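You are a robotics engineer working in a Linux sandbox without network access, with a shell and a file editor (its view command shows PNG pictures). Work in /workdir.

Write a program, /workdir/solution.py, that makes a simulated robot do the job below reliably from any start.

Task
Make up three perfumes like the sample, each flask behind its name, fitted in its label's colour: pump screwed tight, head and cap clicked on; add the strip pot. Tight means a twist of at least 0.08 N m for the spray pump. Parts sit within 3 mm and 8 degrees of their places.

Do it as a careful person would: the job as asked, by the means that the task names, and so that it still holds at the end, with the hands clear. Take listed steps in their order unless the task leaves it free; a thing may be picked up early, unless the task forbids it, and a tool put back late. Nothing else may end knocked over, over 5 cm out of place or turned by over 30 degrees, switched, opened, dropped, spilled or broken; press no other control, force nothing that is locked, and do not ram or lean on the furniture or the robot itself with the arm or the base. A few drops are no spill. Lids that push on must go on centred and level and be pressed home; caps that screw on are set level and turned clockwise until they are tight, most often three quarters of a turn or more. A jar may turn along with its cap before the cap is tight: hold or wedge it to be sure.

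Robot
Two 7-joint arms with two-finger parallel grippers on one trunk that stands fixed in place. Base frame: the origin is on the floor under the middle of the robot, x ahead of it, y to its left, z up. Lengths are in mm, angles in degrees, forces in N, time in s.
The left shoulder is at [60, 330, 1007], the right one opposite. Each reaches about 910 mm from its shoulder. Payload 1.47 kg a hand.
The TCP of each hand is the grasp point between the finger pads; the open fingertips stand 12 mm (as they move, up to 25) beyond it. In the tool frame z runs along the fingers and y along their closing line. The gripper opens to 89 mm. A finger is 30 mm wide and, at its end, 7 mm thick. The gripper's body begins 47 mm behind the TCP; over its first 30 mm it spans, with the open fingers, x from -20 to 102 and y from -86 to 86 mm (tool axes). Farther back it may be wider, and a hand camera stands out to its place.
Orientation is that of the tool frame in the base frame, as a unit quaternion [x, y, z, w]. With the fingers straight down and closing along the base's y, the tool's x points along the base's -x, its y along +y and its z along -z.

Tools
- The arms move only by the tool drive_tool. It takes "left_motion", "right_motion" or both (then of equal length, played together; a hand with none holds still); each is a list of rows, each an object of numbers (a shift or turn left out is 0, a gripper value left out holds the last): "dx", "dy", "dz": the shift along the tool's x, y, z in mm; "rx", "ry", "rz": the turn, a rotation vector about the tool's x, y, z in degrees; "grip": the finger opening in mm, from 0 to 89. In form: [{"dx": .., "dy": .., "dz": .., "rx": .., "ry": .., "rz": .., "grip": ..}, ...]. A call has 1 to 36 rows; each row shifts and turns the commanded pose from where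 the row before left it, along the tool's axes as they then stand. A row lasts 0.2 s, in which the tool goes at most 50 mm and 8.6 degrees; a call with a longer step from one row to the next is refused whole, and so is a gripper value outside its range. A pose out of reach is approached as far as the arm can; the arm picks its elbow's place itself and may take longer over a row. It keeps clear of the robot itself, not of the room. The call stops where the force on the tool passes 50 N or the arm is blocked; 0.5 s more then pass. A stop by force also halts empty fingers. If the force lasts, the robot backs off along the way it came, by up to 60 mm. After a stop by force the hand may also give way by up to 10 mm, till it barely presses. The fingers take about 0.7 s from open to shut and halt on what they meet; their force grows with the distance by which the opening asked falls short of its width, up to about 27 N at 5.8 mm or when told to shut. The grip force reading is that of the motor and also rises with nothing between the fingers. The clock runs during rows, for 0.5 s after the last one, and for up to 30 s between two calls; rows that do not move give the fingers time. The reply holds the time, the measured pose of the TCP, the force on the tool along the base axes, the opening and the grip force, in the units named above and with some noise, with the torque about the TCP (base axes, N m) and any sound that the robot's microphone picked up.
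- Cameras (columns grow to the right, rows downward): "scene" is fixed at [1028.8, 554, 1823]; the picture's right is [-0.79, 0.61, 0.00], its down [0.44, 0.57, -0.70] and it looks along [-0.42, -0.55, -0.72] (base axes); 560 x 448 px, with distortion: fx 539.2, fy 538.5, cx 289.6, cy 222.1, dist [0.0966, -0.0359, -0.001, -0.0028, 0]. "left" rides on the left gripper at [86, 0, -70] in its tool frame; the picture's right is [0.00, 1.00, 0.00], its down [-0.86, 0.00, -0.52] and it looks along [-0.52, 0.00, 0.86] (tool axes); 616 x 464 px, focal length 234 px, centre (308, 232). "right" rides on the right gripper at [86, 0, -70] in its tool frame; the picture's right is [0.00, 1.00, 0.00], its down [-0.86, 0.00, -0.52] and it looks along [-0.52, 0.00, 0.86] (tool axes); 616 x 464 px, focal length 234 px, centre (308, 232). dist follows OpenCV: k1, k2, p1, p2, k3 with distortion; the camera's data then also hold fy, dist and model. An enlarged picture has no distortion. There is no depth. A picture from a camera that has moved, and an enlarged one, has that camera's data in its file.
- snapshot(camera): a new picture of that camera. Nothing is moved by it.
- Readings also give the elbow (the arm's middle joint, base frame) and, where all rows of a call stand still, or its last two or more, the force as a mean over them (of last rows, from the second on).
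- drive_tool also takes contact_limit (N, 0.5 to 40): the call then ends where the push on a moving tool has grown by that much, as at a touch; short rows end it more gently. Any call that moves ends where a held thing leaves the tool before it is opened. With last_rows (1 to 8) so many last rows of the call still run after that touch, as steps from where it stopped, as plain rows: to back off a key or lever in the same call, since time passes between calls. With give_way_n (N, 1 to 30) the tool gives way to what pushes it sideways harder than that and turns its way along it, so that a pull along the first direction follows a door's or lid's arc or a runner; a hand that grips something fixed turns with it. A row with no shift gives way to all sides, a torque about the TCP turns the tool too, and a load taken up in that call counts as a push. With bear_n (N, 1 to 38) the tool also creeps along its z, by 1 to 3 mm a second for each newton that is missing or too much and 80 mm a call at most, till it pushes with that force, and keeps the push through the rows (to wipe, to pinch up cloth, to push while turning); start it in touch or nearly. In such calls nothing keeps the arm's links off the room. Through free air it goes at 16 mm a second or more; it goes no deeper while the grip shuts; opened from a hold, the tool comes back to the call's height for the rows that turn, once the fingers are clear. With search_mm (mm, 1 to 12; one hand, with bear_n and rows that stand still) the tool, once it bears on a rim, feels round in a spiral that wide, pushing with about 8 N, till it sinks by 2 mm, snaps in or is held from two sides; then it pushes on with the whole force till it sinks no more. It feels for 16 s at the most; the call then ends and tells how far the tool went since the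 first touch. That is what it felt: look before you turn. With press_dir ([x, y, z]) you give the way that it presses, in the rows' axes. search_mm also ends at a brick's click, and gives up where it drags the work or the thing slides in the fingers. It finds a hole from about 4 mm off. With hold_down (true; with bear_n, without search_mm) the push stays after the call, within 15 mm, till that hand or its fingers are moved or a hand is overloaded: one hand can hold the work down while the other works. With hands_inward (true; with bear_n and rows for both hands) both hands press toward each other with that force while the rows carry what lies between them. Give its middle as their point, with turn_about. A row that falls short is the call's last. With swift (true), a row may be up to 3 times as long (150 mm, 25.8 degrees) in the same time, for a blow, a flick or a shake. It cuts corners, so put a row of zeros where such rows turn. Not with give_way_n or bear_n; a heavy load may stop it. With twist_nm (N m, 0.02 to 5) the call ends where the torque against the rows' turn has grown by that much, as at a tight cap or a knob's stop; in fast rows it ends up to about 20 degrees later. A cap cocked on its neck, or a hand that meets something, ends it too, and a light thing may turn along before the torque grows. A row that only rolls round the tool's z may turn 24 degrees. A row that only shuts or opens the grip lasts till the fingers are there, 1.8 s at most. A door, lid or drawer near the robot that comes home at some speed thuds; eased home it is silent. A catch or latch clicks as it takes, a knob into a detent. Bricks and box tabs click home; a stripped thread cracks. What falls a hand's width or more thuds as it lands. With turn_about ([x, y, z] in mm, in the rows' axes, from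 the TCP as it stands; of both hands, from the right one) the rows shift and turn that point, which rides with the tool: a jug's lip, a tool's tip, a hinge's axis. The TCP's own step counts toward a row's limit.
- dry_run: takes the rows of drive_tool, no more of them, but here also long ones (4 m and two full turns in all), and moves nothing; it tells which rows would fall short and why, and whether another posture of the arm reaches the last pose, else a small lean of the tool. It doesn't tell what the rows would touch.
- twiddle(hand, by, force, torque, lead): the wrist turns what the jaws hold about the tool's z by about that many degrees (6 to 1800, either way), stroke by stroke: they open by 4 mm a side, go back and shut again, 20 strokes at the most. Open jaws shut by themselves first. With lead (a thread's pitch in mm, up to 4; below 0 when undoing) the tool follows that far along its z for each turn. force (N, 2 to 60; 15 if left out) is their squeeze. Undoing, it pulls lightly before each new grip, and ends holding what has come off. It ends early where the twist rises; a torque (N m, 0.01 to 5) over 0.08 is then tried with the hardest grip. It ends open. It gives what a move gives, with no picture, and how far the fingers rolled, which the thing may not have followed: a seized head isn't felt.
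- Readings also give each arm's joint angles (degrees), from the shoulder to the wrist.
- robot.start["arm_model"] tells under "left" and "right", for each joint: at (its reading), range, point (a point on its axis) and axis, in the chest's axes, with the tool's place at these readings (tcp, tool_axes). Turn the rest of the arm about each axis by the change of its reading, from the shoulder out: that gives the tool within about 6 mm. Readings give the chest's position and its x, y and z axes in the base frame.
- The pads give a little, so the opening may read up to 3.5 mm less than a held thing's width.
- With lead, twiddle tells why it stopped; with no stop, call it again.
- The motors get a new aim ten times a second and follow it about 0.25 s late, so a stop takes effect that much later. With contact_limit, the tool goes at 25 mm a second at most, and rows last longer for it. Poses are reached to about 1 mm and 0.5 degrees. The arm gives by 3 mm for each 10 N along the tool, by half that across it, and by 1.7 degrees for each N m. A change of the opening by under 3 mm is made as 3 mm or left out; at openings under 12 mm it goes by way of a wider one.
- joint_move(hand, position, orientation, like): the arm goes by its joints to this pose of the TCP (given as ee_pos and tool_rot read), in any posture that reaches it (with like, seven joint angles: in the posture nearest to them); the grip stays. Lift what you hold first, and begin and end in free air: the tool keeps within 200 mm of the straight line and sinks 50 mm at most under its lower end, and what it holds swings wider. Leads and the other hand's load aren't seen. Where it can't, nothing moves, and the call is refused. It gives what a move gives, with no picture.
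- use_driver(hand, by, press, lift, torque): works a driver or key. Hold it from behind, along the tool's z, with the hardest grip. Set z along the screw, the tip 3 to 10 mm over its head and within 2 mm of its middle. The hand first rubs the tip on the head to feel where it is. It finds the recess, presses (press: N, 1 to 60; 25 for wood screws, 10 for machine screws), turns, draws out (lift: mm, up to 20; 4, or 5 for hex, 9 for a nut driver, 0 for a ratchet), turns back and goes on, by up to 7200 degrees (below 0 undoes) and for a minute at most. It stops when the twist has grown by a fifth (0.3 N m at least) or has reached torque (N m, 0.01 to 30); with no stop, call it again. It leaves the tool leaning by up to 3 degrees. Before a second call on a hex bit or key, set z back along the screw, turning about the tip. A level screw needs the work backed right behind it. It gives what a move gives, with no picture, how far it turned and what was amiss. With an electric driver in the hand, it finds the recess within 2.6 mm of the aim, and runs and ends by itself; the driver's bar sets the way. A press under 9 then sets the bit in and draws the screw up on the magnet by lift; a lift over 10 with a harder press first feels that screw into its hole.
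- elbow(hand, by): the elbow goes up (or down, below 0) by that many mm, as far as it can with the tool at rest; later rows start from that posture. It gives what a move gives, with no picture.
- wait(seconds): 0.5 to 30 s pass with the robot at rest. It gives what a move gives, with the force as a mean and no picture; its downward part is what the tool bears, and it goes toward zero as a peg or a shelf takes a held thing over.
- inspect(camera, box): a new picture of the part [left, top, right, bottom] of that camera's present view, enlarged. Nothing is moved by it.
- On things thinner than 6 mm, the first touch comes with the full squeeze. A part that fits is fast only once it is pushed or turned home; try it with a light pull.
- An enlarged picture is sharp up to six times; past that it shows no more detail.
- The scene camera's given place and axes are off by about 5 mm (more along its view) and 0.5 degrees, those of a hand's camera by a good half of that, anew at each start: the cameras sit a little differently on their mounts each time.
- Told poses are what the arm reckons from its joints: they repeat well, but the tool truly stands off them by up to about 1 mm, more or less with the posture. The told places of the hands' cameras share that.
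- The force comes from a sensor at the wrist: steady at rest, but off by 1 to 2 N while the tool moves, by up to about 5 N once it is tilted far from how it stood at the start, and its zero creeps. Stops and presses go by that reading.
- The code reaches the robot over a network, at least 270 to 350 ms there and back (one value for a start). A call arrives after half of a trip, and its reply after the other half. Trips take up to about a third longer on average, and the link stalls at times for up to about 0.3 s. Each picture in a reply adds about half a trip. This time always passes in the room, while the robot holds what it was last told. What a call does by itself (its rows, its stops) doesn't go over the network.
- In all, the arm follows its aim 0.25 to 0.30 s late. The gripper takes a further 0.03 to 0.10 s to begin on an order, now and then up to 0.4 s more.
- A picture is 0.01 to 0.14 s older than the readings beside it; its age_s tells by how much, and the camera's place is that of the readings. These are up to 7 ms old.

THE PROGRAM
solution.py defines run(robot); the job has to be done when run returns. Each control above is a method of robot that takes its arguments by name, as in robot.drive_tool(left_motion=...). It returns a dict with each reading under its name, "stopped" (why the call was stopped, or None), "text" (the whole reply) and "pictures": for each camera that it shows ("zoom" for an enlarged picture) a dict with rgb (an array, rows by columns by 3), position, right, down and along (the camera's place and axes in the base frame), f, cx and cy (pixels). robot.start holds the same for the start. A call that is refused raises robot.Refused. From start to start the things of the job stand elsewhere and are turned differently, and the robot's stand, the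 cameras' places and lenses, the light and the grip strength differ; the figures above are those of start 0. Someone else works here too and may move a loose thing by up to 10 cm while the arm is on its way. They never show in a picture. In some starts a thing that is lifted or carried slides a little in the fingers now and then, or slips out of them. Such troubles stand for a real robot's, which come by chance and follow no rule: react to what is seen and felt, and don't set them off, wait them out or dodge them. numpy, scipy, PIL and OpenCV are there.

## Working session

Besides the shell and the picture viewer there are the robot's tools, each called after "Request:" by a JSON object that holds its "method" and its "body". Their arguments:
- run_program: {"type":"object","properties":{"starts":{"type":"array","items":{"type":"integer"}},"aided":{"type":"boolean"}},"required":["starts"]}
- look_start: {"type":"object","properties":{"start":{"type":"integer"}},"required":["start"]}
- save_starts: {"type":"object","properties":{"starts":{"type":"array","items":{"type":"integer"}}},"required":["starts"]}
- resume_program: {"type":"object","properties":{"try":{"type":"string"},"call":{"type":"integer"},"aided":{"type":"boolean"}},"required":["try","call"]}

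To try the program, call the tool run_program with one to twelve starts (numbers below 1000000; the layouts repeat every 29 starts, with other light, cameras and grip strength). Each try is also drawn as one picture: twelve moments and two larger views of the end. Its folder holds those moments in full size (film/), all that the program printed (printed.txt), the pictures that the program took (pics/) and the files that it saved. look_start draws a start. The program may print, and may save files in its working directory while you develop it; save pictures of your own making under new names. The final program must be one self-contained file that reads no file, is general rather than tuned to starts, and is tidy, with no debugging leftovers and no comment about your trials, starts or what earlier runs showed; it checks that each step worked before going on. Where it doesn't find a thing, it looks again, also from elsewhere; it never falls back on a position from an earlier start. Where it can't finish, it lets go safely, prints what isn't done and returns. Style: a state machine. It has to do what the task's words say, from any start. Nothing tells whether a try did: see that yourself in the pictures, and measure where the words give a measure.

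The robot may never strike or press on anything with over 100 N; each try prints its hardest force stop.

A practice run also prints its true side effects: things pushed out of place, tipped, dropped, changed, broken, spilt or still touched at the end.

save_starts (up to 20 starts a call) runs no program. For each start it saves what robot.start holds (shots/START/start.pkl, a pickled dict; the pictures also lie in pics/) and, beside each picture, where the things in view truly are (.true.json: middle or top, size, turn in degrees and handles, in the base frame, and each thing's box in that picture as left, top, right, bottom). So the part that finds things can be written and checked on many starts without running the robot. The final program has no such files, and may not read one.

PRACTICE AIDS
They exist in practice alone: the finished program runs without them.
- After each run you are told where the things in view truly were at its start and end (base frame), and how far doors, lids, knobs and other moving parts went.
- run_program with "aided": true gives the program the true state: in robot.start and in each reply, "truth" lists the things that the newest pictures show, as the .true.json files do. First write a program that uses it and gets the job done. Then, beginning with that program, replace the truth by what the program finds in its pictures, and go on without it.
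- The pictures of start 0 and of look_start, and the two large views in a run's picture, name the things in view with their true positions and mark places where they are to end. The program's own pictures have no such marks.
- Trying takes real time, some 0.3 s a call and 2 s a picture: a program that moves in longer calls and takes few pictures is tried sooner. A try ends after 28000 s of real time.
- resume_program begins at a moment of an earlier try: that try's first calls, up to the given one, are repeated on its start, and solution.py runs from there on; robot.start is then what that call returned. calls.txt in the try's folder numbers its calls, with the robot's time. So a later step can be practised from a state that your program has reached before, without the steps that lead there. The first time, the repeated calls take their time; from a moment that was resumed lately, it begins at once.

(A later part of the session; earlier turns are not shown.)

```bash
cd /workdir/dev; sed -n 290,560p p7_job.py; cat dbg.py drop.py no.py cl.py lv.py
```

```text
        part = self.part
        if not self.face(part.pose.p, Z, part):
            part.pose, part.decoys = None, part.decoys + [part.pose.p]
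            raise Trouble(f"no camera gets to the {part.name}")
        self.views = [self.close_up(part, part.pose)]
        if part.kind in ("head", "cap") and not part.standing:
            for axis in (part.pose.R[:, 2], -part.pose.R[:, 2]):
                if self.face(part.pose.p + axis * part.shape.half[2], unit(axis + Z), part):
                    self.views.append(self.close_up(part, part.pose))
        score, pose = self.site.settle(part, self.views, part.pose)
        note("look", part, score, pose.p - part.pose.p, pose)
        if score < 0.4:
            print(f"look: the {part.name} is not where it was seen")
            part.pose, part.decoys = None, part.decoys + [part.pose.p]
            return State.SCAN
        part.pose = part.right_way_round(self.views, pose)
        return self.step.finishing() if part is self.step.part and self.step.placed else State.PLAN

    # -- moving a part

    def plan(self):
        """Chooses the arm and the grasp; where there is none, a part in the way is moved first."""
        part, step = self.part, self.step
        room = Room(self.site, part)
        if part is step.part:
            plans = plan_moves(room, self.arms, part, step.seat if step.clicks else step.entry)
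        else:
            plans = plan_aside(room, self.arms, part, step.part.pose.p)
        for plan in plans[:12]:
            self.use(plan.arm)
            pick, put = plan.start @ plan.grasp, plan.goal @ plan.grasp
            over = self.hover(pick, plan.opening)
            onward = self.way(room, pick, put, [plan.width], plan.grasp.inverse()(part.shape.corners))
            if plan.arm.can_follow([over, pick, *onward]) and self.travel(plan.arm, over, plan.opening):
                self.move = plan
                note("plan", part, plans.index(plan), plan)
                return State.PICK
        print(f"plan: there is no way to take the {part.name} now")
        loose = [other.part for other in self.steps if other is not step and other.part.pose and not other.placed]
        near = best_first([(gap if gap < 90 else np.inf, other) for other in loose
                           for gap in [np.linalg.norm(other.pose.p - step.part.pose.p)]])
        if part is step.part and step.tries > 1 and near:
            self.part = near[(step.tries - 2) % len(near)]
            return State.LOOK
        return State.CHOOSE

    def still_there(self, pose):
        """Checks in a new picture, unless it is hidden there, that the part has not moved."""
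        part, view = self.part, self.close_up(self.part, pose)
        score, seen = self.site.settle(part, [view], pose)
        note("there", part, score, seen.p - pose.p, part.in_sight(view, pose), pose)
        if part.in_sight(view, pose) > 0.5 and (score < 0.3 or np.linalg.norm(seen.p - pose.p) > 6):
            raise Trouble(f"the {part.name} is not where it was seen")
        return view

    def pick(self):
        """Goes down around the part, looking before and after, and takes hold of it."""
        arm, part, plan = self.arm, self.part, self.move
        yaw_play = 0.001 if part.shape.round and part.standing else 5
        views = self.views + [self.still_there(plan.start)]
        start = part.fitted(views, plan.start, vec(3, 3, 0.2, 0.2, 0.2, yaw_play), (1.5, 1))
        if arm.feel(start @ plan.grasp, TOUCH + 1, step=4.5):
            raise Trouble(f"the hand met something beside the {part.name}")
        self.still_there(start)
        width = arm.grip(0)
        note("grip", part, width, plan.width)
        if not -4 < width - plan.width < 2:
            raise Trouble(f"the {part.name} is not between the fingers")
        held, planned = arm.pose.inverse() @ start, plan.grasp.inverse()
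        pitch = rotvec(held.R @ planned.R.T)[1]
        self.held = Pose(vec(held.p[0], planned.p[1], held.p[2]), rot(Y * pitch) @ planned.R)
        part.pose, part.decoys, part.hints = None, [], []
        return State.CARRY

    def holding(self):
        return self.held is not None and -5 < self.arm.opening - self.move.width < 3

    def goal(self):
        """The hand's pose at which the held part is set down or set on."""
        goal = self.move.goal
        if self.move.final:
            goal = Pose(self.step.entry.p + self.arm.bias, goal.R)
        return goal @ self.held.inverse()

    def carry(self):
        if not self.travel(self.arm, self.hover(self.goal(), self.arm.opening)):
            raise Trouble(f"there is no way for the {self.part.name}")
        return State.SET

    def set(self):
        """Lowers the part till it touches; where it does not go in, tries again a little aside."""
        arm, part = self.arm, self.part
        if self.move.final:
            part.hints = [self.step.entry, self.step.seat]
        for attempt in range(14):
            goal = self.goal().shifted(rot(Z * 137.5 * attempt) @ X * 0.9 * math.sqrt(attempt))
            arm.go(self.hover(goal, arm.opening))
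            arm.feel(goal.shifted(-6 * Z), TOUCH)
            if not self.holding():
                raise Trouble(f"the {part.name} has left the fingers")
            note("set", part, attempt, arm.pose.p - goal.p)
            if arm.pose.p[2] - goal.p[2] < 8 and (not self.move.final or self.engages(goal.p[2], attempt)):
                return State.RELEASE
            self.lift()
        raise Trouble(f"the {part.name} does not go in")

    def engages(self, level, attempt):
        """Presses a fitting on that has touched; tells if it is on far enough to let go of it."""
        arm, step = self.arm, self.step
        if step.clicks:
            travel = step.entry.p[2] - step.seat.p[2]
            step.fast = arm.press(PRESS_IN_GRIP, level - travel - 1.5)
            note("pressed", self.part, step.fast, arm.pose.p[2] - level)
            return step.fast or level - arm.pose.p[2] > 0.35 * travel
        if self.part.kind == "pump" and arm.pose.p[2] - level > 2:
            arm.press(TOUCH + 2, level + 1)
            note("nudged", self.part, arm.pose.p[2] - level)
            return arm.pose.p[2] - level < 2.5 or attempt > 4
        return True

    def release(self):
        """Lets go of the part and lifts the hand clear."""
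        self.part.pose, self.held = self.move.goal, None
        self.arm.grip(self.move.opening)
        self.lift()
        if self.move.final:
            self.step.turned = 0.0
            return self.step.finishing()
        self.part = self.step.part
        return State.LOOK

    # -- making a part fast

    def screw(self):
        """Turns the pump clockwise, stroke by stroke, till two strokes in a row meet the twist."""
        part, step = self.part, self.step
        width, travel = 2 * part.shape.half[0], step.entry.p[2] - step.seat.p[2]
        opening, part.pose = width + 2 * FINGER_PLAY, step.seat

        def hand(turn, turned):
            height = max(travel - turned * THREAD_PITCH / 360, 0)
            return upright(step.seat.p + arm.bias + Z * height, -turn) @ first.shifted(-step.seat.p)

        for arm, first, sweep in plan_stroke(Room(self.site, part), self.arms, part)[:40:4]:
            self.use(arm)
            over = self.hover(hand(0, 0), opening)
            if arm.can_follow([over, hand(0, 0), hand(sweep / 2, 1e4), hand(sweep, 1e4)]) and self.travel(arm, over, opening):
                break
        else:
            raise Trouble(f"no hand can turn the {part.name}")
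        turns, tight = np.linspace(0, sweep, math.ceil(sweep / 8) + 1), 0
        stopped = arm.feel(hand(0, step.turned), TOUCH + 1, step=4.5)
        while tight < 2:
            if stopped or abs(arm.grip(0) - width) > 3:
                part.pose = None
                raise Trouble(f"the {part.name} is not between the fingers")
            stopped = arm.follow([hand(t, step.turned + t) for t in turns[1:]], twist_nm=TIGHT_TWIST)
            turn = (heading(first.R[:, 1]) - heading(arm.pose.R[:, 1]) + 20) % 360 - 20
            step.turned += turn
            note("stroke", part, turn, step.turned, stopped, arm.read("moment"), arm.read("contact_force"))
            tight = tight + 1 if stopped and "torque" in stopped and (not tight or turn < 40) else 0
            arm.grip(opening)
            if step.turned > 2000 * step.tries:
                raise Trouble(f"the {part.name} does not get tight")
            back = [hand(t, step.turned) for t in turns[::-1] if t < max(turn, 0) + 4]
            stopped = tight < 2 and arm.follow(back)
        step.fast = True
        self.lift()
        return State.CHECK

    def push(self):
        """Presses the head or the cap home from above, with shut fingers."""
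        part, step = self.part, self.step
        for arm, pose in plan_push(Room(self.site, part), self.arms, step.seat(Z * part.shape.half[2]))[:40:4]:
            self.use(arm)
            home = pose.shifted(arm.bias)
            over = self.hover(home.shifted(6 * Z), 0)
            if arm.can_follow([over, home]) and self.travel(arm, over, 0.0):
                break
        else:
            raise Trouble(f"no hand can press on the {part.name}")
        arm.grip(0)
        if not arm.feel(home.shifted(-3.5 * Z), TOUCH):
            part.pose = None
            raise Trouble(f"the {part.name} is not on its flask")
        clicked = arm.press(PRESS_FROM_TOP, home.p[2] - 4)
        note("pushed", part, clicked, arm.pose.p - home.p)
        step.fast = clicked or abs(arm.pose.p[2] - home.p[2]) < 2
        self.lift()
        if not step.fast:
            raise Trouble(f"the {part.name} did not click")
        return State.CHECK

    # -- checking

    def is_home(self, step):
        """Looks whether a part is at its seat; if not, it counts as lost."""
        part, seat = step.part, step.seat.shifted(self.arm.bias)
        view = self.close_up(part, seat)
        seen = part.fitted([view], seat, vec(2, 2, 1, 1, 1, 2), (2.5, 1.5, 1))
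        score = part.likeness([view], seen)[0]
        note("check", part, score, seen.p - seat.p)
        return score > 0.3 and np.linalg.norm(seen.p - seat.p) < 4

    def confirm(self, step):
        """Books the step as done if its part is seen at home, from here or from above."""
        step.done = self.is_home(step) or self.face(step.seat.p, Z, step.part) and self.is_home(step)
        step.part.pose = step.seat if step.done else None
        step.fast &= step.done
        if not step.done:
            print(f"check: the {step.part.name} is not at its place")
        return step.done

    def check(self):
        return State.CHOOSE if self.confirm(self.step) else State.SCAN

    def inspect(self):
        """Looks once more at the top part of each perfume and at the pot."""
        self.inspections += 1
        tops = [step for step in self.steps if step.done and step.part.kind in ("cap", "pot")]
        if self.inspections > 3 or not self.face(self.site.stand(50 * Z), Z):
            return State.FINISH
        return State.FINISH if all([self.confirm(step) for step in tops]) else State.SCAN

    # -- ending

    def let_go(self):
        """Puts down what the working hand holds and lifts it clear."""
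        arm = self.arm
        arm.aim = arm.pose
        if self.holding():
            self.lift()
            for goal in plan_rest(Room(self.site), arm, self.part, self.held, self.move.width)[:8]:
                if self.travel(arm, self.hover(goal, arm.opening)):
                    break
            arm.feel(arm.aim.shifted(Z * (TABLE_Z - arm.aim.p[2])), TOUCH)
            self.part.pose = arm.pose @ self.held
        self.held = None
        if arm.read("grip_force") > 5:
            arm.grip(min(arm.opening + 2 * FINGER_PLAY, OPEN))
        arm.go(raised(self.hover(arm.aim, arm.opening), min(arm.aim.p[2] + 30, 900)), step=15)

    def recover(self):
        if not self.steps:
            return State.SURVEY if self.scans < 4 else State.FINISH
        self.let_go()
        return State.SCAN if self.scans < 60 else State.FINISH

    def finish(self):
        """Takes the hands away and tells what is not done."""
        try:
            if self.steps:
                self.let_go()
            self.park()
        except (Trouble, self.robot.Refused) as trouble:
            print(f"finish: {trouble}")
        undone = [step.part.name for step in self.steps if not step.done] if self.steps else ["the whole job"]
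        print("not done: " + ", ".join(undone) if undone else "done: three perfumes and the strip pot are on the stand")
        return State.END


def run(robot):
    Job(robot).run()

import pickle, time, traceback
LOG=[]; NOTES=[]; CALLS=[]
class Spy:
    def __init__(s,robot):
        s.r=robot; s.start=robot.start; s.Refused=robot.Refused; s.last=robot.start; s.n=0
    def __getattr__(s,name):
        def call(**kw):
            s.n+=1
            r=getattr(s.r,name)(**kw)
            if 'time_s' in r and 'left_ee_pos' in r: s.last=r
            read={k:v for k,v in s.last.items() if k not in('pictures','text','truth','arm_model')}
            extra=' | '.join(l for l in r['text'].split('\n') if not l.startswith(('left','right','chest','time_s')))
            if name=='dry_run': extra=r['text']
            CALLS.append(dict(n=s.n,name=name,kw={k:(len(v) if 'motion' in k else v) for k,v in kw.items()},read=read,extra=extra[:400],state=STATE[0],
                aims={a.name:(a.aim.p,a.aim.R) for a in JOB[0].arms} if JOB else None))
            if r.get('pictures'):
                pic=dict(list(r['pictures'].values())[0]); pic['jpg']=cv2.imencode('.jpg',pic.pop('rgb')[...,::-1],[cv2.IMWRITE_JPEG_QUALITY,97,cv2.IMWRITE_JPEG_SAMPLING_FACTOR,cv2.IMWRITE_JPEG_SAMPLING_FACTOR_444])[1]
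                a=[a for a in JOB[0].arms if a.name==kw.get('camera')]
                LOG.append(dict(n=s.n,tag=STATE[0],hand=kw.get('camera'),pic=pic,truth=r.get('truth'),read=read))
            return r
        return call
STATE=['']; JOB=[]
def plain(v):
    if isinstance(v,Pose): return ('pose',v.p,v.R)
    if isinstance(v,Part): return v.name
    if isinstance(v,Plan):
        f=lambda h:'%d/%d'%(angle_between(h.R[:,2],-Z),v.arm.roll(h))
        return '%s%.1f %s>%s w%d%s'%(v.arm.name[0],v.cost,f(v.start@v.grasp),f(v.goal@v.grasp),v.width,'' if v.final else ' REST')
    return v
def note(*a):
    NOTES.append((JOB[0].robot.n,len(LOG)-1)+tuple(plain(v) for v in a))
def run(robot):
    job=Job(Spy(robot)); JOB.append(job)
    for st in State:
        f=getattr(job,st.name.lower(),None)
        if f:
            def g(f=f,st=st):
                STATE[0]=st.name.lower()+' '+(job.part.name if job.part else '')
                try: return f()
                except (Trouble,robot.Refused) as e:
                    note('TROUBLE',st.name,str(e)); print('[%d]'%job.robot.n,end=' '); raise
            setattr(job,st.name.lower(),g)
    if 'inject' in globals(): inject(job)
    try: job.run()
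    except Exception: print(traceback.format_exc()[-900:])
    print('calls',job.robot.n,'t',job.readings['time_s'],'cpu %.0f'%time.process_time())
    s=job.site
    pickle.dump(dict(log=LOG,notes=NOTES,calls=CALLS,cal={a.name:(a.mount,a.white,a.bias) for a in job.arms},
        site=s and dict(stand=plain(s.stand),board=plain(s.board),parts=[(p.kind,p.paint,p.name,plain(p.pose)) for p in s.parts])),open('log.pkl','wb'))

def inject(job):
    import random
    rng=random.Random(int(abs(job.readings['left_ee_pos'][0]*10+job.readings['right_ee_pos'][1]*1000))); dropped=[]
    victims=rng.sample(['flask','pump','head','cap','pot'],3); which={k:rng.randrange(3 if k!='pot' else 1) for k in victims}; cnt={}
    for arm in job.arms:
        def follow(poses,opening=None,arm=arm,f=arm.follow,**kw):
            if STATE[0].startswith('carry') and job.held is not None and len(poses)>3:
                k=job.part.kind; cnt[k]=cnt.get(k,-1)+1
                if which.get(k)==cnt[k]:
                    n=rng.randrange(1,min(len(poses),33)); rows=arm.rows(poses[:n+2]); rows[n-1]['grip']=min(arm.opening+12,88.)
                    arm.drive(rows); arm.grip(0); arm.aim=arm.pose
                    print('INJECTED drop',job.part.name,n,len(poses),arm.pose.p.round()); return 'injected'
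            return f(poses,opening,**kw)
        arm.follow=follow
import sys,pickle,glob,numpy as np
# nt.py run start [filters]: print notes
def fmt(v):
    if isinstance(v,tuple): return ''
    if isinstance(v,np.ndarray): return '['+' '.join('%.1f'%x if abs(v).max()>0.6 else '%.2f'%x for x in v)+']'
    if isinstance(v,(float,np.floating)): return '%.2f'%v
    return str(v)[:70]
for d in sorted(glob.glob('/workdir/runs/%s_start%s'%(sys.argv[1],sys.argv[2]))):
    L=pickle.load(open(d+'/log.pkl','rb')); print('==',d[-8:])
    for n in L['notes']:
        s='%d/%d '%n[:2]+' '.join(fmt(v) for v in n[2:])
        if len(sys.argv)<4 or any(f in s for f in sys.argv[3:]): print(s)
import sys,pickle,glob,numpy as np
from scipy.spatial.transform import Rotation as Ro
# cl.py run start from to : calls
L=pickle.load(open(glob.glob('/workdir/runs/%s_start%s/log.pkl'%tuple(sys.argv[1:3]))[0],'rb'))
for c in L['calls']:
    if int(sys.argv[3])<=c['n']<=int(sys.argv[4]):
        h=([k[:-7] for k in c['kw'] if 'motion' in k]+[c['kw'].get('camera'),c['kw'].get('hand')]); h=[x for x in h if x]; h=h[0] if h else 'left'; r=c['read']
        kw=' '.join('%s=%s'%(k[:7],v) for k,v in c['kw'].items() if k not in('box','camera'))
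        if c['name']=='drive_tool': print(c['n'],kw,r[h+'_ee_pos'],'F',r[h+'_contact_force'],'w',r[h+'_opening'],'J',[round(j) for j in r[h+'_joint angles']],c['extra'][:120])
        elif c['name']!='inspect': print(c['n'],c['name'],kw,c['extra'][:330])
from off import *
# helpers for executor logs
def rl(run,s): return pickle.load(open(glob.glob('/workdir/runs/%s_start%s/log.pkl'%(run,s))[0],'rb'))
def lsite(L):
    s=L['site']; site=Site(Pose(*s['stand'][1:]),Pose(*s['board'][1:])); return site
def lview(L,i,site=None):
    e=L['log'][i]; pic=dict(e['pic']); pic['rgb']=cv2.imdecode(pic['jpg'],1)[...,::-1].copy()
    m,w,b=L['cal'][e['hand']]; v=mkview(dict(e,pic=pic),m,w); v.tag=e['tag']; v.truth=e['truth']; v.hand=e['hand']; v.i=i
    v.hide_behind(site.tops if site else []); return v
def lpart(L,name):
    k,p,n,_=[q for q in L['site']['parts'] if q[2]==name][0]; return Part(k,p,n)
def label(im,t): return cv2.putText(np.ascontiguousarray(im),t,(4,18),0,0.6,(255,255,0),2)
def dots(im,v,part,pose,col=(0,255,0),top=False):
    for piece,pts,t in part.outline(v,pose,0.8,top):
        for q in v.project(pose(pts)): cv2.circle(im,(int(q[0]+.5),int(q[1]+.5)),1,col,-1)
    return im
if __name__=='__main__':
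    ims=[]
    for a in sys.argv[3:]:
        r,s,sel=a.split(':'); L=rl(r,s)
        for i in sel.split(','):
            v=lview(L,int(i)); ims.append(label(np.clip(v.rgb*1.25,0,255).astype(np.uint8),'%s/%s %s'%(s,i,v.tag)))
    sheet(ims,int(sys.argv[1]),float(sys.argv[2]))
```

```bash
cd /workdir/dev; cat p2_view.py p3_stand.py; cat off.py
```

```text
# ---------------------------------------------------------------- pictures

# Each paint is a stretch in log colour (red over green, yellow over blue) with a spread.
PAINTS = {"mat": ((-0.125, -0.27), (-0.09, -0.21), 0.018),
          "blue glass": ((-0.23, -0.25), (-0.12, -0.09), 0.018),
          "pink glass": ((0.30, 0.02), (0.55, 0.12), 0.035),
          "yellow glass": ((0.07, 0.36), (0.15, 0.62), 0.022),
          "green glass": ((-0.30, 0.02), (-0.10, 0.36), 0.040),
          "wood": ((0.10, 0.26), (0.19, 0.44), 0.022),
          "gold": ((0.14, 0.55), (0.42, 1.50), 0.035),
          "red": ((0.70, 0.32), (1.90, 0.80), 0.070),
          "pink": ((0.13, 0.04), (0.19, 0.06), 0.022),
          "grey": ((-0.02, -0.04), (0.02, 0.05), 0.025)}
TONE_WEIGHTS = np.float32([1.0, 0.8, 0.3])


def fill_hull(image, pixels, value):
    hull = cv2.convexHull(np.round(np.clip(pixels, -20000, 20000)).astype(np.int32))
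    cv2.fillConvexPoly(image, hull, float(value))


class View:
    """A picture of a hand's camera with the place it was taken from."""

    def __init__(self, picture, tcp, opening, mount, white):
        self.rgb, self.f = picture["rgb"], picture["f"]
        self.centre = vec(picture["cx"], picture["cy"]) - 0.5
        axes = np.array([picture["right"], picture["down"], picture["along"]], float).T
        self.told = Pose(np.array(picture["position"], float), Rotation.from_matrix(axes).as_matrix())
        self.tool = Pose(tcp.p, Rotation.from_matrix(axes @ CAMERA.R.T).as_matrix())
        self.opening, self.white = opening, white
        self.smooth = cv2.GaussianBlur(self.rgb.astype(np.float32), (0, 0), 0.8)
        self.sight = None
        self.remount(mount)

    def remount(self, mount):
        """Corrects the told place by a shift and a turn in the camera's axes."""
        self.camera = self.told @ Pose(mount[:3], rot(mount[3:]))

    def project(self, points):
        q = (points - self.camera.p) @ self.camera.R
        return self.f * q[..., :2] / np.maximum(q[..., 2:], 1.0) + self.centre

    def scale(self, point):
        """Pixels to the mm at that point."""
        return self.f / max((point - self.camera.p) @ self.camera.R[:, 2], 1.0)

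    def lookup(self, image, pixels):
        """Values of an image at pixels of any shape; zero outside it."""
        flat = pixels.reshape(-1, 2).astype(np.float32)
        padded = np.concatenate([flat, np.zeros((256 - len(flat) % 256, 2), np.float32)])
        values = cv2.remap(image, padded.reshape(-1, 256, 2), None, cv2.INTER_LINEAR)
        return values.reshape(len(padded), -1)[:len(flat)].reshape(pixels.shape[:-1] + image.shape[2:])

    @cached_property
    def free(self):
        """An image that is 1 where the fingers are not in the way."""
        mask = np.ones(self.rgb.shape[:2], np.float32)
        fingers, knuckles, body = hand_boxes(self.opening)
        for box in fingers + knuckles + body[:1]:
            fill_hull(mask, self.project(self.tool(corners_of(box))), 0)
        return cv2.erode(mask, np.ones((7, 7)), borderValue=0)

    def hide_behind(self, tops):
        """Notes for each pixel how far below the camera it sees, past these level faces."""
        self.sight = np.full(self.free.shape, 2000, np.float32)
        for top in sorted(tops, key=lambda corners: corners[0, 2]):
            fill_hull(self.sight, self.project(top), self.camera.p[2] - top[0, 2])
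        self.sight *= self.free

    def shows(self, pixels, heights):
        return self.lookup(self.sight, pixels) > self.camera.p[2] - heights - 2.5

    @cached_property
    def tones(self):
        """The picture as log colour: red over green, yellow over blue, and brightness."""
        mix = np.array([[1, 0.5, 1 / 3], [-1, 0.5, 1 / 3], [0, -1, 1 / 3]])
        return (np.log(self.smooth / self.white + 0.02) @ mix).astype(np.float32)

    @cached_property
    def paints(self):
        """For each paint, an image of how likely each pixel is of it."""
        hue, light = self.tones[..., :2], self.tones[..., 2]
        grain = (0.006 * np.exp(-light)) ** 2
        likely = {}
        for name, (start, end, spread) in PAINTS.items():
            offset, run = hue - np.float32(start), np.float32(end) - np.float32(start)
            offset -= np.clip(offset @ run / (run @ run), 0, 1)[..., None] * run
            likely[name] = (1 + (offset ** 2).sum(2) / (spread ** 2 + grain) / 6) ** -4
        total = sum(likely.values()) + 0.001
        paints = {name: image / total for name, image in likely.items()}
        paints["gold"], paints["yellow glass"] = (
            paints["gold"] + 0.7 * paints["yellow glass"],
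            paints["yellow glass"] + 0.6 * (paints["gold"] + paints["wood"]))
        paints["black"] = paints["grey"] * np.clip((-0.55 - light) / 0.5, 0, 1)
        paints["white"] = paints["grey"] * np.clip((light + 1.35) / 0.5, 0, 1)
        return paints

    def across(self, points, tangents):
        """The pixels of points on an anticlockwise outline, and its outward normals."""
        pixels = self.project(points)
        return pixels, unit(self.project(points + 0.1 * tangents) - pixels)[:, ::-1] * [-1, 1]

    def nearest_edges(self, pixels, normals, reach, paint=None):
        """The strongest edge within reach along each normal (with the paint behind it), and if any."""
        offsets = np.arange(-reach - 1.5, reach + 1.51, 0.5)
        lines = pixels[:, None] + normals[:, None] * offsets[:, None]
        along = normals[:, None, ::-1] * [1, -1]

        def profile(image, shift=0.0):
            return np.mean([self.lookup(image, lines + shift * normals[:, None] + k * along)
                            for k in (-1.5, 0, 1.5)], 0)

        values = profile(self.smooth) / 120 if paint is None else profile(self.tones) * TONE_WEIGHTS
        slope = np.linalg.norm(values[:, 4:] - values[:, :-4], axis=2)
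        merit = slope
        if paint is not None:
            inner, outer = (profile(self.paints[paint], shift)[:, 2:-2] for shift in (-3, 3))
            merit = np.minimum(slope, 0.1 + 0.2 * slope) * (inner + 0.1) * (1.3 - outer)
        peaks = (slope[:, 1:-1] >= slope[:, :-2]) & (slope[:, 1:-1] >= slope[:, 2:])
        best = (merit[:, 1:-1] * peaks).argmax(1) + 1
        left, peak, right = (slope[np.arange(len(best)), best + k] for k in (-1, 0, 1))
        shift = offsets[best + 2] + np.clip((left - right) / np.minimum(left - 2 * peak + right, -1e-6) / 4, -.5, .5)
        edges = pixels + normals * shift[:, None]
        found = peaks.any(1) & (peak > (0.1 if paint is None else 0.025))
        for end in (0, -1):
            found &= self.lookup(self.free, lines[:, end]) > 0.99
        return edges, found


# ---------------------------------------------------------------- the stand

TABLE_Z, BOARD_Z, STAND_Z, RACK_Z = 760.0, 768.0, 790.0, 815.0
STAND_SIZE = (86.2, 260.2)
POCKETS = [vec(12, y, 0) for y in (92, 26, -40)]
POCKET_SIZE, POCKET_DEPTH = (27.0, 39.2), 14.0
PLATE_X, PLATE_SIZE = -24.0, (17.6, 43.8)
POT_POCKET, POT_POCKET_RADIUS = vec(12, -102, 0), 15.6
BOARD_SIZE, MAT_SIZE = (235.0, 640.0), (227.0, 632.0)
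RACK, RACK_SIZE = vec(0, -190, RACK_Z - BOARD_Z), (210.0, 32.2)
RACK_HOLES = np.outer((-68, 0, 68), X)
PLINTH, PLINTH_SIZE = vec(87.5, 0, 6), (44.0, 120.0)


def rectangle(centre, size, count=8):
    """Points and tangents along the sides of a level rectangle, anticlockwise from above."""
    run = np.linspace(-0.42, 0.42, count)[:, None]
    points, tangents = [], []
    for along, across in ((X * size[0], -Y * size[1]), (Y * size[1], X * size[0])):
        for side in (-1, 1):
            points.append(centre + run * along + side * across / 2)
            tangents.append(np.tile(side * unit(along), (count, 1)))
    return np.vstack(points), np.vstack(tangents)


def circle(centre, radius, count=24):
    a = np.linspace(0, 2 * math.pi, count, endpoint=False)
    return centre + radius * np.c_[np.cos(a), np.sin(a), 0 * a], np.c_[-np.sin(a), np.cos(a), 0 * a]


def joined(pieces):
    return tuple(np.vstack(arrays) for arrays in zip(*pieces))


STAND_EDGES = joined([rectangle(np.zeros(3), STAND_SIZE, 24), circle(POT_POCKET, POT_POCKET_RADIUS)]
                     + [rectangle(p, POCKET_SIZE) for p in POCKETS]
                     + [rectangle(vec(PLATE_X, p[1], 0), PLATE_SIZE) for p in POCKETS])


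def fit_edges(views, pose, edges_of, spread, reaches, axes=np.eye(3)):
    """Moves a pose till its edges lie on those in the pictures.

    edges_of(view, pose) lists (paint, points, tangents) in the thing's own frame. spread tells how
    far it may shift along and turn about the axes, and reaches how far each round looks for edges.
    """
    def moved(values):
        return Pose(pose.p + axes @ values[:3], rot(axes @ values[3:]) @ pose.R)

    values = np.zeros(6)
    for reach in reaches:
        now, matches = moved(values), []
        for view in views:
            scale = view.scale(now.p)
            for paint, points, tangents in edges_of(view, now):
                pixels, normals = view.across(now(points), tangents @ now.R.T)
                edges, found = view.nearest_edges(pixels, normals, max(reach * scale, 1.5), paint)
                found &= view.shows(edges, now(points)[:, 2])
                matches.append((view, points[found], edges[found], normals[found] / scale))

        def misfit(trial):
            at = moved(trial)
            errors = np.concatenate([[]] + [((v.project(at(p)) - q) * n).sum(1) for v, p, q, n in matches])
            return np.r_[softened(errors, max(reach / 4, 0.25)), 0.7 * trial / spread]

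        values = least_squares(misfit, values, x_scale=spread, max_nfev=10).x
    return moved(values)


def plan_points(frame, xs, ys):
    x, y = np.meshgrid(xs, ys, indexing="ij")
    return frame(np.stack([x, y, 0 * x], -1))


def spot_stand(view):
    """The stand's pose from its pattern of light and dark, or None."""
    x, y = np.meshgrid(np.arange(-54, 55, 2.0), np.arange(-142, 143, 2.0), indexing="ij")

    def within(centre, size):
        return (abs(x - centre[0]) < size[0] / 2) & (abs(y - centre[1]) < size[1] / 2)

    pattern = within((0, 0), STAND_SIZE).astype(np.float32)
    for p in POCKETS:
        pattern[within(p, POCKET_SIZE) | within((PLATE_X, p[1]), PLATE_SIZE)] = 0.25
    pattern[np.hypot(x - POT_POCKET[0], y - POT_POCKET[1]) < POT_POCKET_RADIUS] = 0.25
    grey = view.smooth.mean(2)
    best, pose = 0.6, None
    for yaw in range(-45, 46, 3):
        frame = upright([view.camera.p[0], view.camera.p[1], STAND_Z], yaw)
        grid = plan_points(frame, np.arange(-150, 350, 2.0), np.arange(-450, 450, 2.0))
        match = cv2.matchTemplate(view.lookup(grey, view.project(grid)), pattern, cv2.TM_CCOEFF_NORMED)
        i, j = np.unravel_index(match.argmax(), match.shape)
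        if match[i, j] > best:
            best, pose = match[i, j], upright(grid[i + x.shape[0] // 2, j + x.shape[1] // 2], yaw)
    return pose



def calibrate(views, stand):
    """Fits the camera's mount and the stand's pose to the stand's edges in several views.

    Returns both, with the share of the edges that then agree with the pictures.
    """
    points, tangents = STAND_EDGES
    guess = np.r_[np.zeros(6), stand.p, heading(stand.R[:, 0])]
    expected = np.r_[np.zeros(6), guess[6:8], STAND_Z, guess[9]]
    spread = vec(4, 4, 4, 0.5, 0.5, 0.5, 50, 50, 0.1, 10)

    def apply(values):
        for view in views:
            view.remount(values[:6])
        return upright(values[6:9], values[9])

    for reach in (16, 12, 8, 5, 3, 2, 2):
        stand = apply(guess)
        matches = []
        for view in views:
            pixels, normals = view.across(stand(points), tangents @ stand.R.T)
            pixels, found = view.nearest_edges(pixels, normals, reach)
            matches.append((view, points[found], pixels[found], normals[found]))

        def misfit(values):
            pose = apply(values)
            errors = np.concatenate([((v.project(pose(p)) - q) * n).sum(1) for v, p, q, n in matches])
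            return np.r_[softened(errors, reach / 5), (values - expected) / spread]

        fit = least_squares(misfit, guess, x_scale=spread, max_nfev=12)
        guess = fit.x
    return guess[:6], apply(guess), np.sum(abs(fit.fun) < 0.6) / (len(points) * len(views))


def white_of(views, stand):
    """The colour that the marble's white has in these views."""
    points = plan_points(stand, [-39, -7, 32, 38], np.arange(-120, 121, 6.0)).reshape(-1, 3)
    colours = np.vstack([view.lookup(view.smooth, view.project(points)) for view in views])
    colours = colours[colours.min(1) > 0]
    order = np.argsort(colours.sum(1))
    return colours[order[int(0.6 * len(order)):int(0.9 * len(order))]].mean(0)


def find_board(views, stand):
    """The board's pose, from its blue mat."""
    xs, ys = np.arange(-260, 260, 2.0), np.arange(-520, 520, 2.0)
    x, y = np.meshgrid(np.arange(-130, 131, 2.0), np.arange(-332, 333, 2.0), indexing="ij")
    pattern = np.where((abs(x) < MAT_SIZE[0] / 2) & (abs(y) < MAT_SIZE[1] / 2), 1, -3).astype(np.float32)
    best, board = -math.inf, None
    for yaw in heading(stand.R[:, 0]) + np.arange(-10, 11, 2):
        grid = plan_points(upright([*stand.p[:2], BOARD_Z], yaw), xs, ys)
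        mat = np.mean([view.lookup(view.paints["mat"], view.project(grid)) for view in views], 0)
        match = cv2.matchTemplate(mat, pattern, cv2.TM_CCORR)
        i, j = np.unravel_index(match.argmax(), match.shape)
        if match[i, j] > best:
            best, board = match[i, j], upright(grid[i + x.shape[0] // 2, j + x.shape[1] // 2], yaw)
    points, tangents = rectangle(np.zeros(3), MAT_SIZE, 40)
    return fit_edges(views, board, lambda view, pose: [("mat", points, tangents)], vec(9, 9, 1e-3, 1e-4, 1e-4, 2), (5, 3, 2))
import glob,pickle,sys,time,os
src=''.join(open(f).read() for f in sorted(glob.glob('/workdir/dev/p[0-9]*.py')))
note=lambda *a:None
exec(compile(src,'sol','exec'))
np.set_printoptions(precision=2,suppress=True,linewidth=160)
def load(d):
    return pickle.load(open(d+'/log.pkl','rb'))
def mkview(e,mount=np.zeros(6),white=np.full(3,170.)):
    h=e['hand']; r=e['read']
    return View(e['pic'],Pose(np.array(r[h+'_ee_pos']),Rotation.from_quat(r[h+'_tool_rot']).as_matrix()),r[h+'_opening'],mount,white)
DIRS=sorted(glob.glob('/workdir/runs/015*'))+['/workdir/runs/014_start4']

def views(d,sel=lambda e:True):
    cal=pickle.load(open('/workdir/dev/cal.pkl','rb')); out=[]
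    for i,e in enumerate(load(d)['log']):
        if sel(e):
            m,p,yaw,w=cal[d,e['hand']]; v=mkview(e,m,w); v.tag=e['tag']; v.truth=e['truth']; v.stand=upright(p,yaw); v.hand=e['hand']; v.i=i; out.append(v)
    return out
def D(s): return [d for d in DIRS if d.endswith('start%d'%s)][0]
def sheet(ims,cols,sc=1.0,name='m'):
    h=max(i.shape[0] for i in ims); w=max(i.shape[1] for i in ims)
    ims=[cv2.resize(cv2.copyMakeBorder(np.ascontiguousarray(i),0,h-i.shape[0],0,w-i.shape[1],0),None,fx=sc,fy=sc,interpolation=cv2.INTER_AREA) for i in ims]
    while len(ims)%cols: ims.append(np.zeros_like(ims[0]))
    cv2.imwrite('/workdir/v/%s.png'%name,np.vstack([np.hstack(ims[i:i+cols]) for i in range(0,len(ims),cols)])[...,::-1])
```

```bash
cd /workdir/dev; python lv.py 3 0.8 018:20:84,85,86; python no.py 018 20 "gold head" TROUBLE | cut -c1-200 | head -50
```

```text
== _start20
280/44 TROUBLE CARRY there is no way for the red pump
313/52 offers [('gold head', np.float64(0.99), [553.0, -202.0, 774.0], np.float64(1.
313/52 scan [('gold head', ([553.0, -202.0, 774.0], np.True_)), ('gold cap', ([686
327/55 TROUBLE CARRY there is no way for the red pump
359/63 offers [('gold head', np.float64(0.97), [553.0, -202.0, 774.0], np.float64(1.
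359/63 scan [('gold head', ([553.0, -202.0, 774.0], np.True_)), ('gold cap', ([686
454/82 look gold head 1.00 [-0.22 -0.03 -0.01] 
454/82 ends gold head 0.02 0.30
459/82 plan gold head 0 l5.0 20/-39>19/-63 w13
460/83 there gold head 1.00 [-0.1 -1.6 -0.0] 1.00 
462/84 there gold head 0.96 [-0.4 -1.8 -0.0] 1.00 
463/84 grip gold head 13.30 13.80
467/84 set gold head 0 [-0.8 -0.3 0.3]
475/84 pressed gold head False -4.49
488/84 pushed gold head True [-0.6 -0.4 1.2]
490/85 check gold head 0.00 [-1.0 1.3 0.3]
493/86 check gold head 0.12 [1.3 0.3 -0.2]
521/94 offers [('gold head', np.float64(0.63), [604.0, 143.0, 857.0], np.float64(1.0
521/94 scan [('gold head', ([568.0, 158.0, 797.0], np.False_)), ('gold cap', ([551
556/101 look gold head 0.39 [0.2 1.3 -0.0] 
582/109 offers [('gold head', np.float64(0.54), [605.0, 144.0, 858.0], np.float64(1.0
582/109 scan [('gold head', ([571.0, 134.0, 797.0], np.False_)), ('gold cap', ([551
594/112 look gold head 0.47 [-2.8 4.2 -0.1] 
594/112 ends gold head 0.55 0.54
603/115 look gold head 0.50 [0.2 1.0 -0.0] 
603/115 ends gold head 0.55 0.54
612/118 look gold head 0.50 [0.1 -0.6 -0.0] 
612/118 ends gold head 0.54 0.55
621/121 look gold head 0.50 [3.0 1.8 -0.1] 
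621/121 ends gold head 0.55 0.52
630/124 look gold head 0.49 [0.2 -1.9 -0.1] 
630/124 ends gold head 0.54 0.53
639/127 look gold head 0.49 [-3.4 -0.1 -0.0] 
639/127 ends gold head 0.55 0.56
649/130 look gold head 0.51 [-0.08 -0.11 0.01] 
649/130 ends gold head 0.57 0.55
658/133 look gold head 0.52 [-0.13 0.05 -0.04] 
658/133 ends gold head 0.55 0.54
673/138 TROUBLE PICK the black cap is not where it was seen
701/146 offers [('gold head', np.float64(0.54), [605.0, 143.0, 857.0], np.float64(1.0
```

View /workdir/v/m.png

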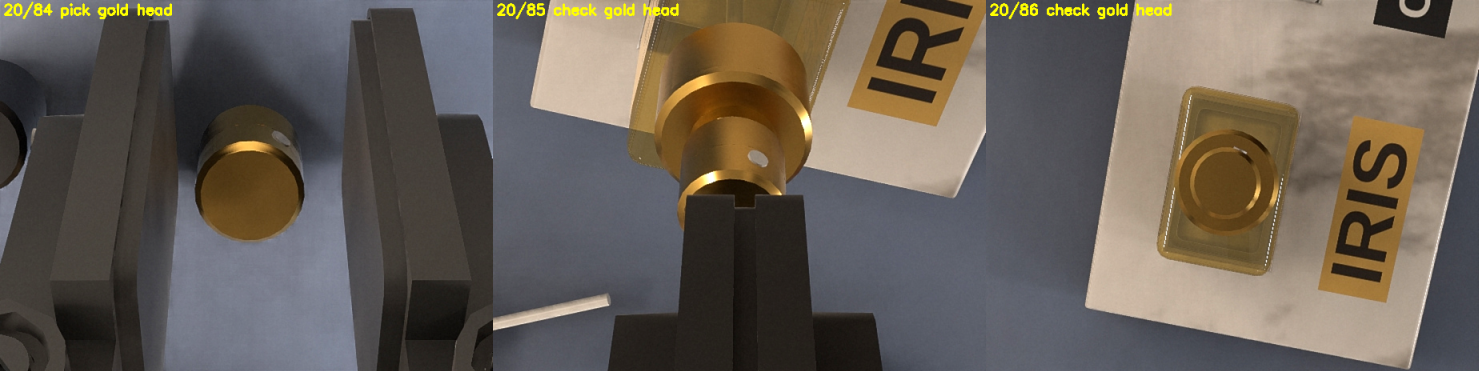

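```bash
cd /workdir/dev; python no.py 018 20 "red pump" | cut -c1-170 | head -30; python cl.py 018 20 225 282 | cut -c1-330
```

```text
== _start20
251/39 look red pump 0.95 [-0.2 1.7 -0.0] 
254/39 plan red pump 0 r15.7 12/80>23/-56 w17 REST
255/40 there red pump 0.43 [0.32 -0.35 -0.00] 0.39 
257/41 there red pump 0.02 [-0.16 -0.05 -0.00] 0.14 
258/41 grip red pump 14.00 17.30
263/41 set red pump 0 [-0.44 -0.42 -0.08]
271/42 look red pump 0.93 [1.7 -2.8 -0.0] 
274/42 plan red pump 0 l7.4 10/-70>80/99 w21
275/43 there red pump 1.00 [-0.9 0.2 -0.0] 1.00 
277/44 there red pump 0.95 [-1.3 -0.0 -0.1] 1.00 
278/44 grip red pump 21.10 21.40
280/44 TROUBLE CARRY there is no way for the red pump
318/53 look red pump 1.00 [0.14 -0.25 -0.01] 
321/53 plan red pump 0 l7.4 9/8>80/99 w21
322/54 there red pump 0.97 [-0.11 -0.27 -0.05] 1.00 
324/55 there red pump 0.94 [0.30 -0.15 -0.06] 1.00 
325/55 grip red pump 21.10 21.40
327/55 TROUBLE CARRY there is no way for the red pump
364/64 look red pump 1.00 [-0.6 0.0 -0.0] 
391/70 look red pump 1.00 [0.32 -0.05 -0.01] 
412/74 look red pump 1.00 [-0.16 -0.10 -0.01] 
417/75 look red pump 1.00 [-0.01 0.05 -0.01] 
422/76 look red pump 1.00 [0.00 -0.01 -0.01] 
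427/77 look red pump 1.00 [-0.00 -0.09 -0.01] 
432/78 look red pump 1.00 [0.01 0.01 -0.01] 
437/79 look red pump 1.00 [-0.01 0.09 -0.01] 
442/80 look red pump 1.00 [0.01 -0.09 -0.01] 
447/81 look red pump 1.00 [-0.01 0.08 -0.01] 
225 left_mo=1 [605.0, 75.8, 857.2] F [0.1, -0.2, 0.7] w 21.1 J [162, -48, -121, 90, -44, 67, 110] 
226 left_mo=19 twist_n=0.15 [605.0, 75.5, 856.5] F [-0.6, -1.0, 0.7] w 21.1 J [155, -63, -103, 88, -62, 79, -32] 
227 left_mo=1 [605.0, 75.5, 856.5] F [0.5, -0.1, 0.7] w 29.2 J [155, -63, -103, 88, -62, 79, -32] 
228 left_mo=20 [605.1, 75.9, 856.8] F [0.1, -0.2, 0.8] w 29.2 J [162, -48, -121, 90, -44, 68, 110] 
229 left_mo=1 [604.7, 75.4, 856.7] F [-0.1, 0.0, 0.9] w 21.1 J [162, -48, -121, 90, -44, 68, 110] 
230 left_mo=19 twist_n=0.15 [604.7, 75.3, 857.0] F [-0.4, -0.6, 0.6] w 21.1 J [156, -62, -103, 88, -62, 79, -32] 
231 left_mo=1 [605.3, 75.6, 856.7] F [0.1, 0.1, 0.9] w 29.2 J [156, -62, -103, 88, -62, 79, -32] 
232 left_mo=20 [605.5, 75.5, 856.9] F [0.1, -0.2, 0.9] w 29.2 J [162, -49, -120, 90, -44, 68, 110] 
233 left_mo=1 [605.2, 75.3, 856.7] F [0.1, -0.1, 0.7] w 21.1 J [162, -49, -120, 90, -44, 68, 110] 
234 left_mo=19 twist_n=0.15 [604.8, 75.5, 856.3] F [-0.6, -0.3, 0.3] w 21.1 J [155, -63, -103, 88, -62, 79, -32] 
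235 left_mo=1 [605.2, 75.7, 856.4] F [0.2, 0.1, 0.5] w 29.2 J [155, -63, -103, 88, -62, 79, -32] 
236 left_mo=20 [604.6, 73.9, 856.4] F [-0.3, -0.6, 0.8] w 29.2 J [162, -48, -121, 90, -44, 67, 110] 
237 left_mo=1 [605.0, 75.9, 856.5] F [0.2, -0.3, 1.1] w 21.1 J [162, -48, -121, 90, -44, 67, 110] 
238 left_mo=19 twist_n=0.15 [605.1, 75.9, 856.3] F [0.4, 0.2, 0.6] w 21.1 J [160, -52, -116, 90, -49, 70, 81] stopped in row 5 (left hand): the torque grew by the amount asked; the commanded pose is now the measured one
239 left_mo=1 [604.9, 75.7, 856.3] F [0.2, 0.0, 0.6] w 29.2 J [160, -51, -116, 90, -49, 70, 81] 
240 left_mo=5 [603.9, 74.6, 855.4] F [0.0, -0.2, 0.5] w 29.2 J [162, -49, -120, 90, -44, 68, 110] 
241 left_mo=1 [604.1, 74.8, 855.7] F [0.5, -0.1, 0.7] w 21.1 J [162, -49, -120, 90, -44, 68, 110] 
242 left_mo=19 twist_n=0.15 [604.1, 74.9, 855.7] F [0.4, 0.2, 0.6] w 21.1 J [162, -49, -119, 90, -45, 68, 106] stopped in row 2 (left hand): the torque grew by the amount asked; the commanded pose is now the measured one
243 left_mo=1 [604.1, 74.9, 855.7] F [0.2, 0.1, 0.8] w 29.6 J [162, -49, -120, 90, -45, 68, 107] 
244 left_mo=2 [603.9, 74.8, 884.7] F [0.1, 0.4, 0.5] w 29.6 J [161, -48, -118, 88, -43, 72, 106] 
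246 dry_run left_mo=3 every row is in reach
247 left_mo=19 [337.8, 467.9, 1079.9] F [0.4, 0.0, 0.7] w 29.6 J [66, -71, -43, 123, -45, 113, 27] 
248 left_mo=1 [340.5, 470.4, 1080.6] F [0.1, 0.2, 0.5] w 29.6 J [66, -70, -44, 122, -45, 113, 26] 
249 dry_run right_m=3 every row is in reach
250 right_m=16 [564.5, -153.0, 910.6] F [-1.0, 1.0, -0.4] w 29.6 J [-17, 8, 40, 124, -28, 36, 57] 
252 dry_run right_m=11 every row is in reach
253 dry_run right_m=5 every row is in reach
254 right_m=16 [622.0, -179.3, 850.8] F [-1.0, 0.1, -0.8] w 25.7 J [-36, 44, 58, 100, -29, 54, -61] 
256 right_m=10 contact=5.0 [621.9, -178.7, 807.5] F [-1.1, 0.0, -0.9] w 25.7 J [-35, 48, 55, 102, -33, 50, -59] 
258 right_m=1 [622.0, -178.8, 808.0] F [0.6, -0.9, 1.5] w 14.0 J [-35, 47, 55, 102, -33, 49, -59] 
259 dry_run right_m=6 every row is in reach
260 right_m=20 [532.8, 223.3, 816.2] F [-1.1, 1.5, -0.5] w 14.0 J [40, 54, 23, 69, -50, 54, 81] 
261 right_m=1 [531.4, 221.6, 817.7] F [-1.1, 0.9, -0.7] w 14.0 J [40, 54, 23, 69, -50, 54, 81] 
262 right_m=1 [531.6, 221.7, 817.8] F [-1.3, 1.0, -0.3] w 14.0 J [40, 54, 23, 69, -50, 54, 81] 
263 right_m=8 contact=4.0 [531.5, 222.2, 804.4] F [-1.2, 1.0, 0.1] w 14.0 J [41, 55, 22, 69, -50, 52, 81] stopped in row 8 (right hand): the force on the tool changed by as much as was asked; the commanded pose now lies on the
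264 right_m=1 [531.5, 222.2, 804.3] F [-1.1, 1.1, -0.1] w 25.4 J [41, 55, 22, 69, -50, 52, 81] 
265 right_m=2 [531.9, 222.1, 830.4] F [-1.2, 0.8, -0.2] w 25.4 J [40, 53, 23, 69, -48, 54, 80] 
266 dry_run right_m=4 every row is in reach
267 right_m=27 [344.3, -470.3, 1081.7] F [-0.9, -0.1, -0.6] w 25.4 J [-4, -33, -16, 126, -9, 86, -17] 
268 right_m=1 [340.4, -469.9, 1080.7] F [-1.0, 0.2, -0.5] w 25.4 J [-4, -34, -16, 127, -9, 86, -17] 
269 dry_run left_mo=3 every row is in reach
270 left_mo=14 [497.0, 207.8, 908.0] F [0.1, 0.0, 0.8] w 29.6 J [100, -33, -75, 137, -61, 54, 81] 
272 dry_run left_mo=13 every row is in reach
273 dry_run left_mo=5 every row is in reach
274 left_mo=16 [552.3, 213.4, 828.1] F [0.1, 0.4, 0.8] w 29.6 J [134, -55, -102, 111, -64, 78, -32] 
276 left_mo=7 contact=5.0 [552.4, 213.5, 799.0] F [0.2, -0.1, 0.7] w 29.6 J [136, -57, -105, 111, -67, 75, -31] 
278 left_mo=1 [552.5, 213.6, 799.1] F [0.4, -0.1, 0.9] w 21.1 J [136, -57, -105, 111, -67, 75, -31] 
279 dry_run left_mo=8 left hand would fall short: row 6, 7, 8 (row 6: joint 1 at its end (1 is at the shoulder); short by 20.0 mm and 13.0 degrees; another posture of the arm reaches the last pose)
280 dry_run left_mo=9 left hand would fall short: row 7, 8, 9 (row 7: joint 1 at its end (1 is at the shoulder); short by 7.0 mm and 4.0 degrees; another posture of the arm reaches the last pose)
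281 left_mo=1 [552.4, 214.2, 813.1] F [0.4, 0.0, 0.6] w 21.1 J [135, -56, -103, 111, -66, 76, -31] 
282 dry_run left_mo=6 every row is in reach
```

```bash
cd /workdir/dev; for s in 10 16 23 20; do python no.py 018 $s "there gold cap" "there black cap" "look gold cap" "look black cap" TROUBLE | cut -c1-170 | tail -12; done
```

```text
== _start10
398/57 look gold cap 0.90 [-1.9 -1.5 0.1] 
402/58 there gold cap 0.00 [3.0 -4.5 0.0] 1.00 
402/58 TROUBLE PICK the gold cap is not where it was seen
435/67 look black cap 1.00 [0.06 0.27 0.04] 
439/68 there black cap 0.99 [0.13 -0.22 0.01] 1.00 
441/69 there black cap 0.94 [-0.10 0.04 0.04] 0.98 
486/73 TROUBLE CARRY the left hand was stopped: stopped in row 9 (left hand): the held thin
525/84 look gold cap 0.93 [-0.56 0.38 0.21] 
529/85 there gold cap 0.89 [-0.7 -0.4 -0.0] 1.00 
531/86 there gold cap 0.93 [-0.2 -0.7 -0.1] 1.00 
== _start16
364/55 look gold cap 1.00 [-0.05 0.19 0.04] 
368/56 there gold cap 0.00 [-2.2 -1.1 0.0] 1.00 
368/56 TROUBLE PICK the gold cap is not where it was seen
407/67 look black cap 0.75 [0.2 -1.2 0.1] 
411/68 there black cap 0.62 [-0.33 0.12 0.02] 1.00 
413/69 there black cap 0.42 [0.05 0.23 0.02] 1.00 
503/77 look gold cap 1.00 [0.21 0.13 0.04] 
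507/78 there gold cap 0.98 [0.14 0.04 0.06] 1.00 
509/79 there gold cap 0.90 [0.09 0.14 0.03] 0.98 
== _start23
387/58 look gold cap 1.00 [-0.30 -0.01 0.04] 
391/59 there gold cap 0.00 [-1.2 0.1 0.0] 1.00 
391/59 TROUBLE PICK the gold cap is not where it was seen
432/70 look black cap 0.72 [0.9 0.0 0.3] 
436/71 there black cap 0.65 [-0.7 0.4 -0.0] 1.00 
438/72 there black cap 0.79 [-0.38 0.02 -0.00] 1.00 
521/78 look gold cap 1.00 [0.14 -0.10 0.04] 
525/79 there gold cap 0.91 [0.15 -0.04 0.06] 1.00 
527/80 there gold cap 0.89 [0.00 0.03 0.06] 0.98 
379/68 there black cap 0.84 [-0.9 -1.0 -0.1] 1.00 
381/69 there black cap 0.83 [-0.4 -1.8 -0.0] 1.00 
396/71 look gold cap 1.00 [0.37 -0.01 0.03] 
400/72 there gold cap 0.91 [0.7 -0.2 0.0] 1.00 
402/73 there gold cap 0.92 [0.25 0.18 0.00] 0.96 
667/136 look black cap 0.72 [0.23 -0.29 0.07] 
671/137 there black cap 0.48 [0.19 -0.13 -0.03] 1.00 
673/138 there black cap 0.38 [-5.0 3.9 -0.0] 1.00 
673/138 TROUBLE PICK the black cap is not where it was seen
712/149 look black cap 0.75 [0.26 -0.05 0.17] 
716/150 there black cap 0.47 [0.06 -0.02 -0.00] 1.00 
718/151 there black cap 0.36 [5.8 0.6 -0.1] 1.00 
```

```bash
cd /workdir/dev; python lv.py 4 0.6 018:10:57,58 018:16:55,56 018:23:58,59 018:20:137,138 018:20:149,150,151 018:16:69
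```

```text
(no output)
```

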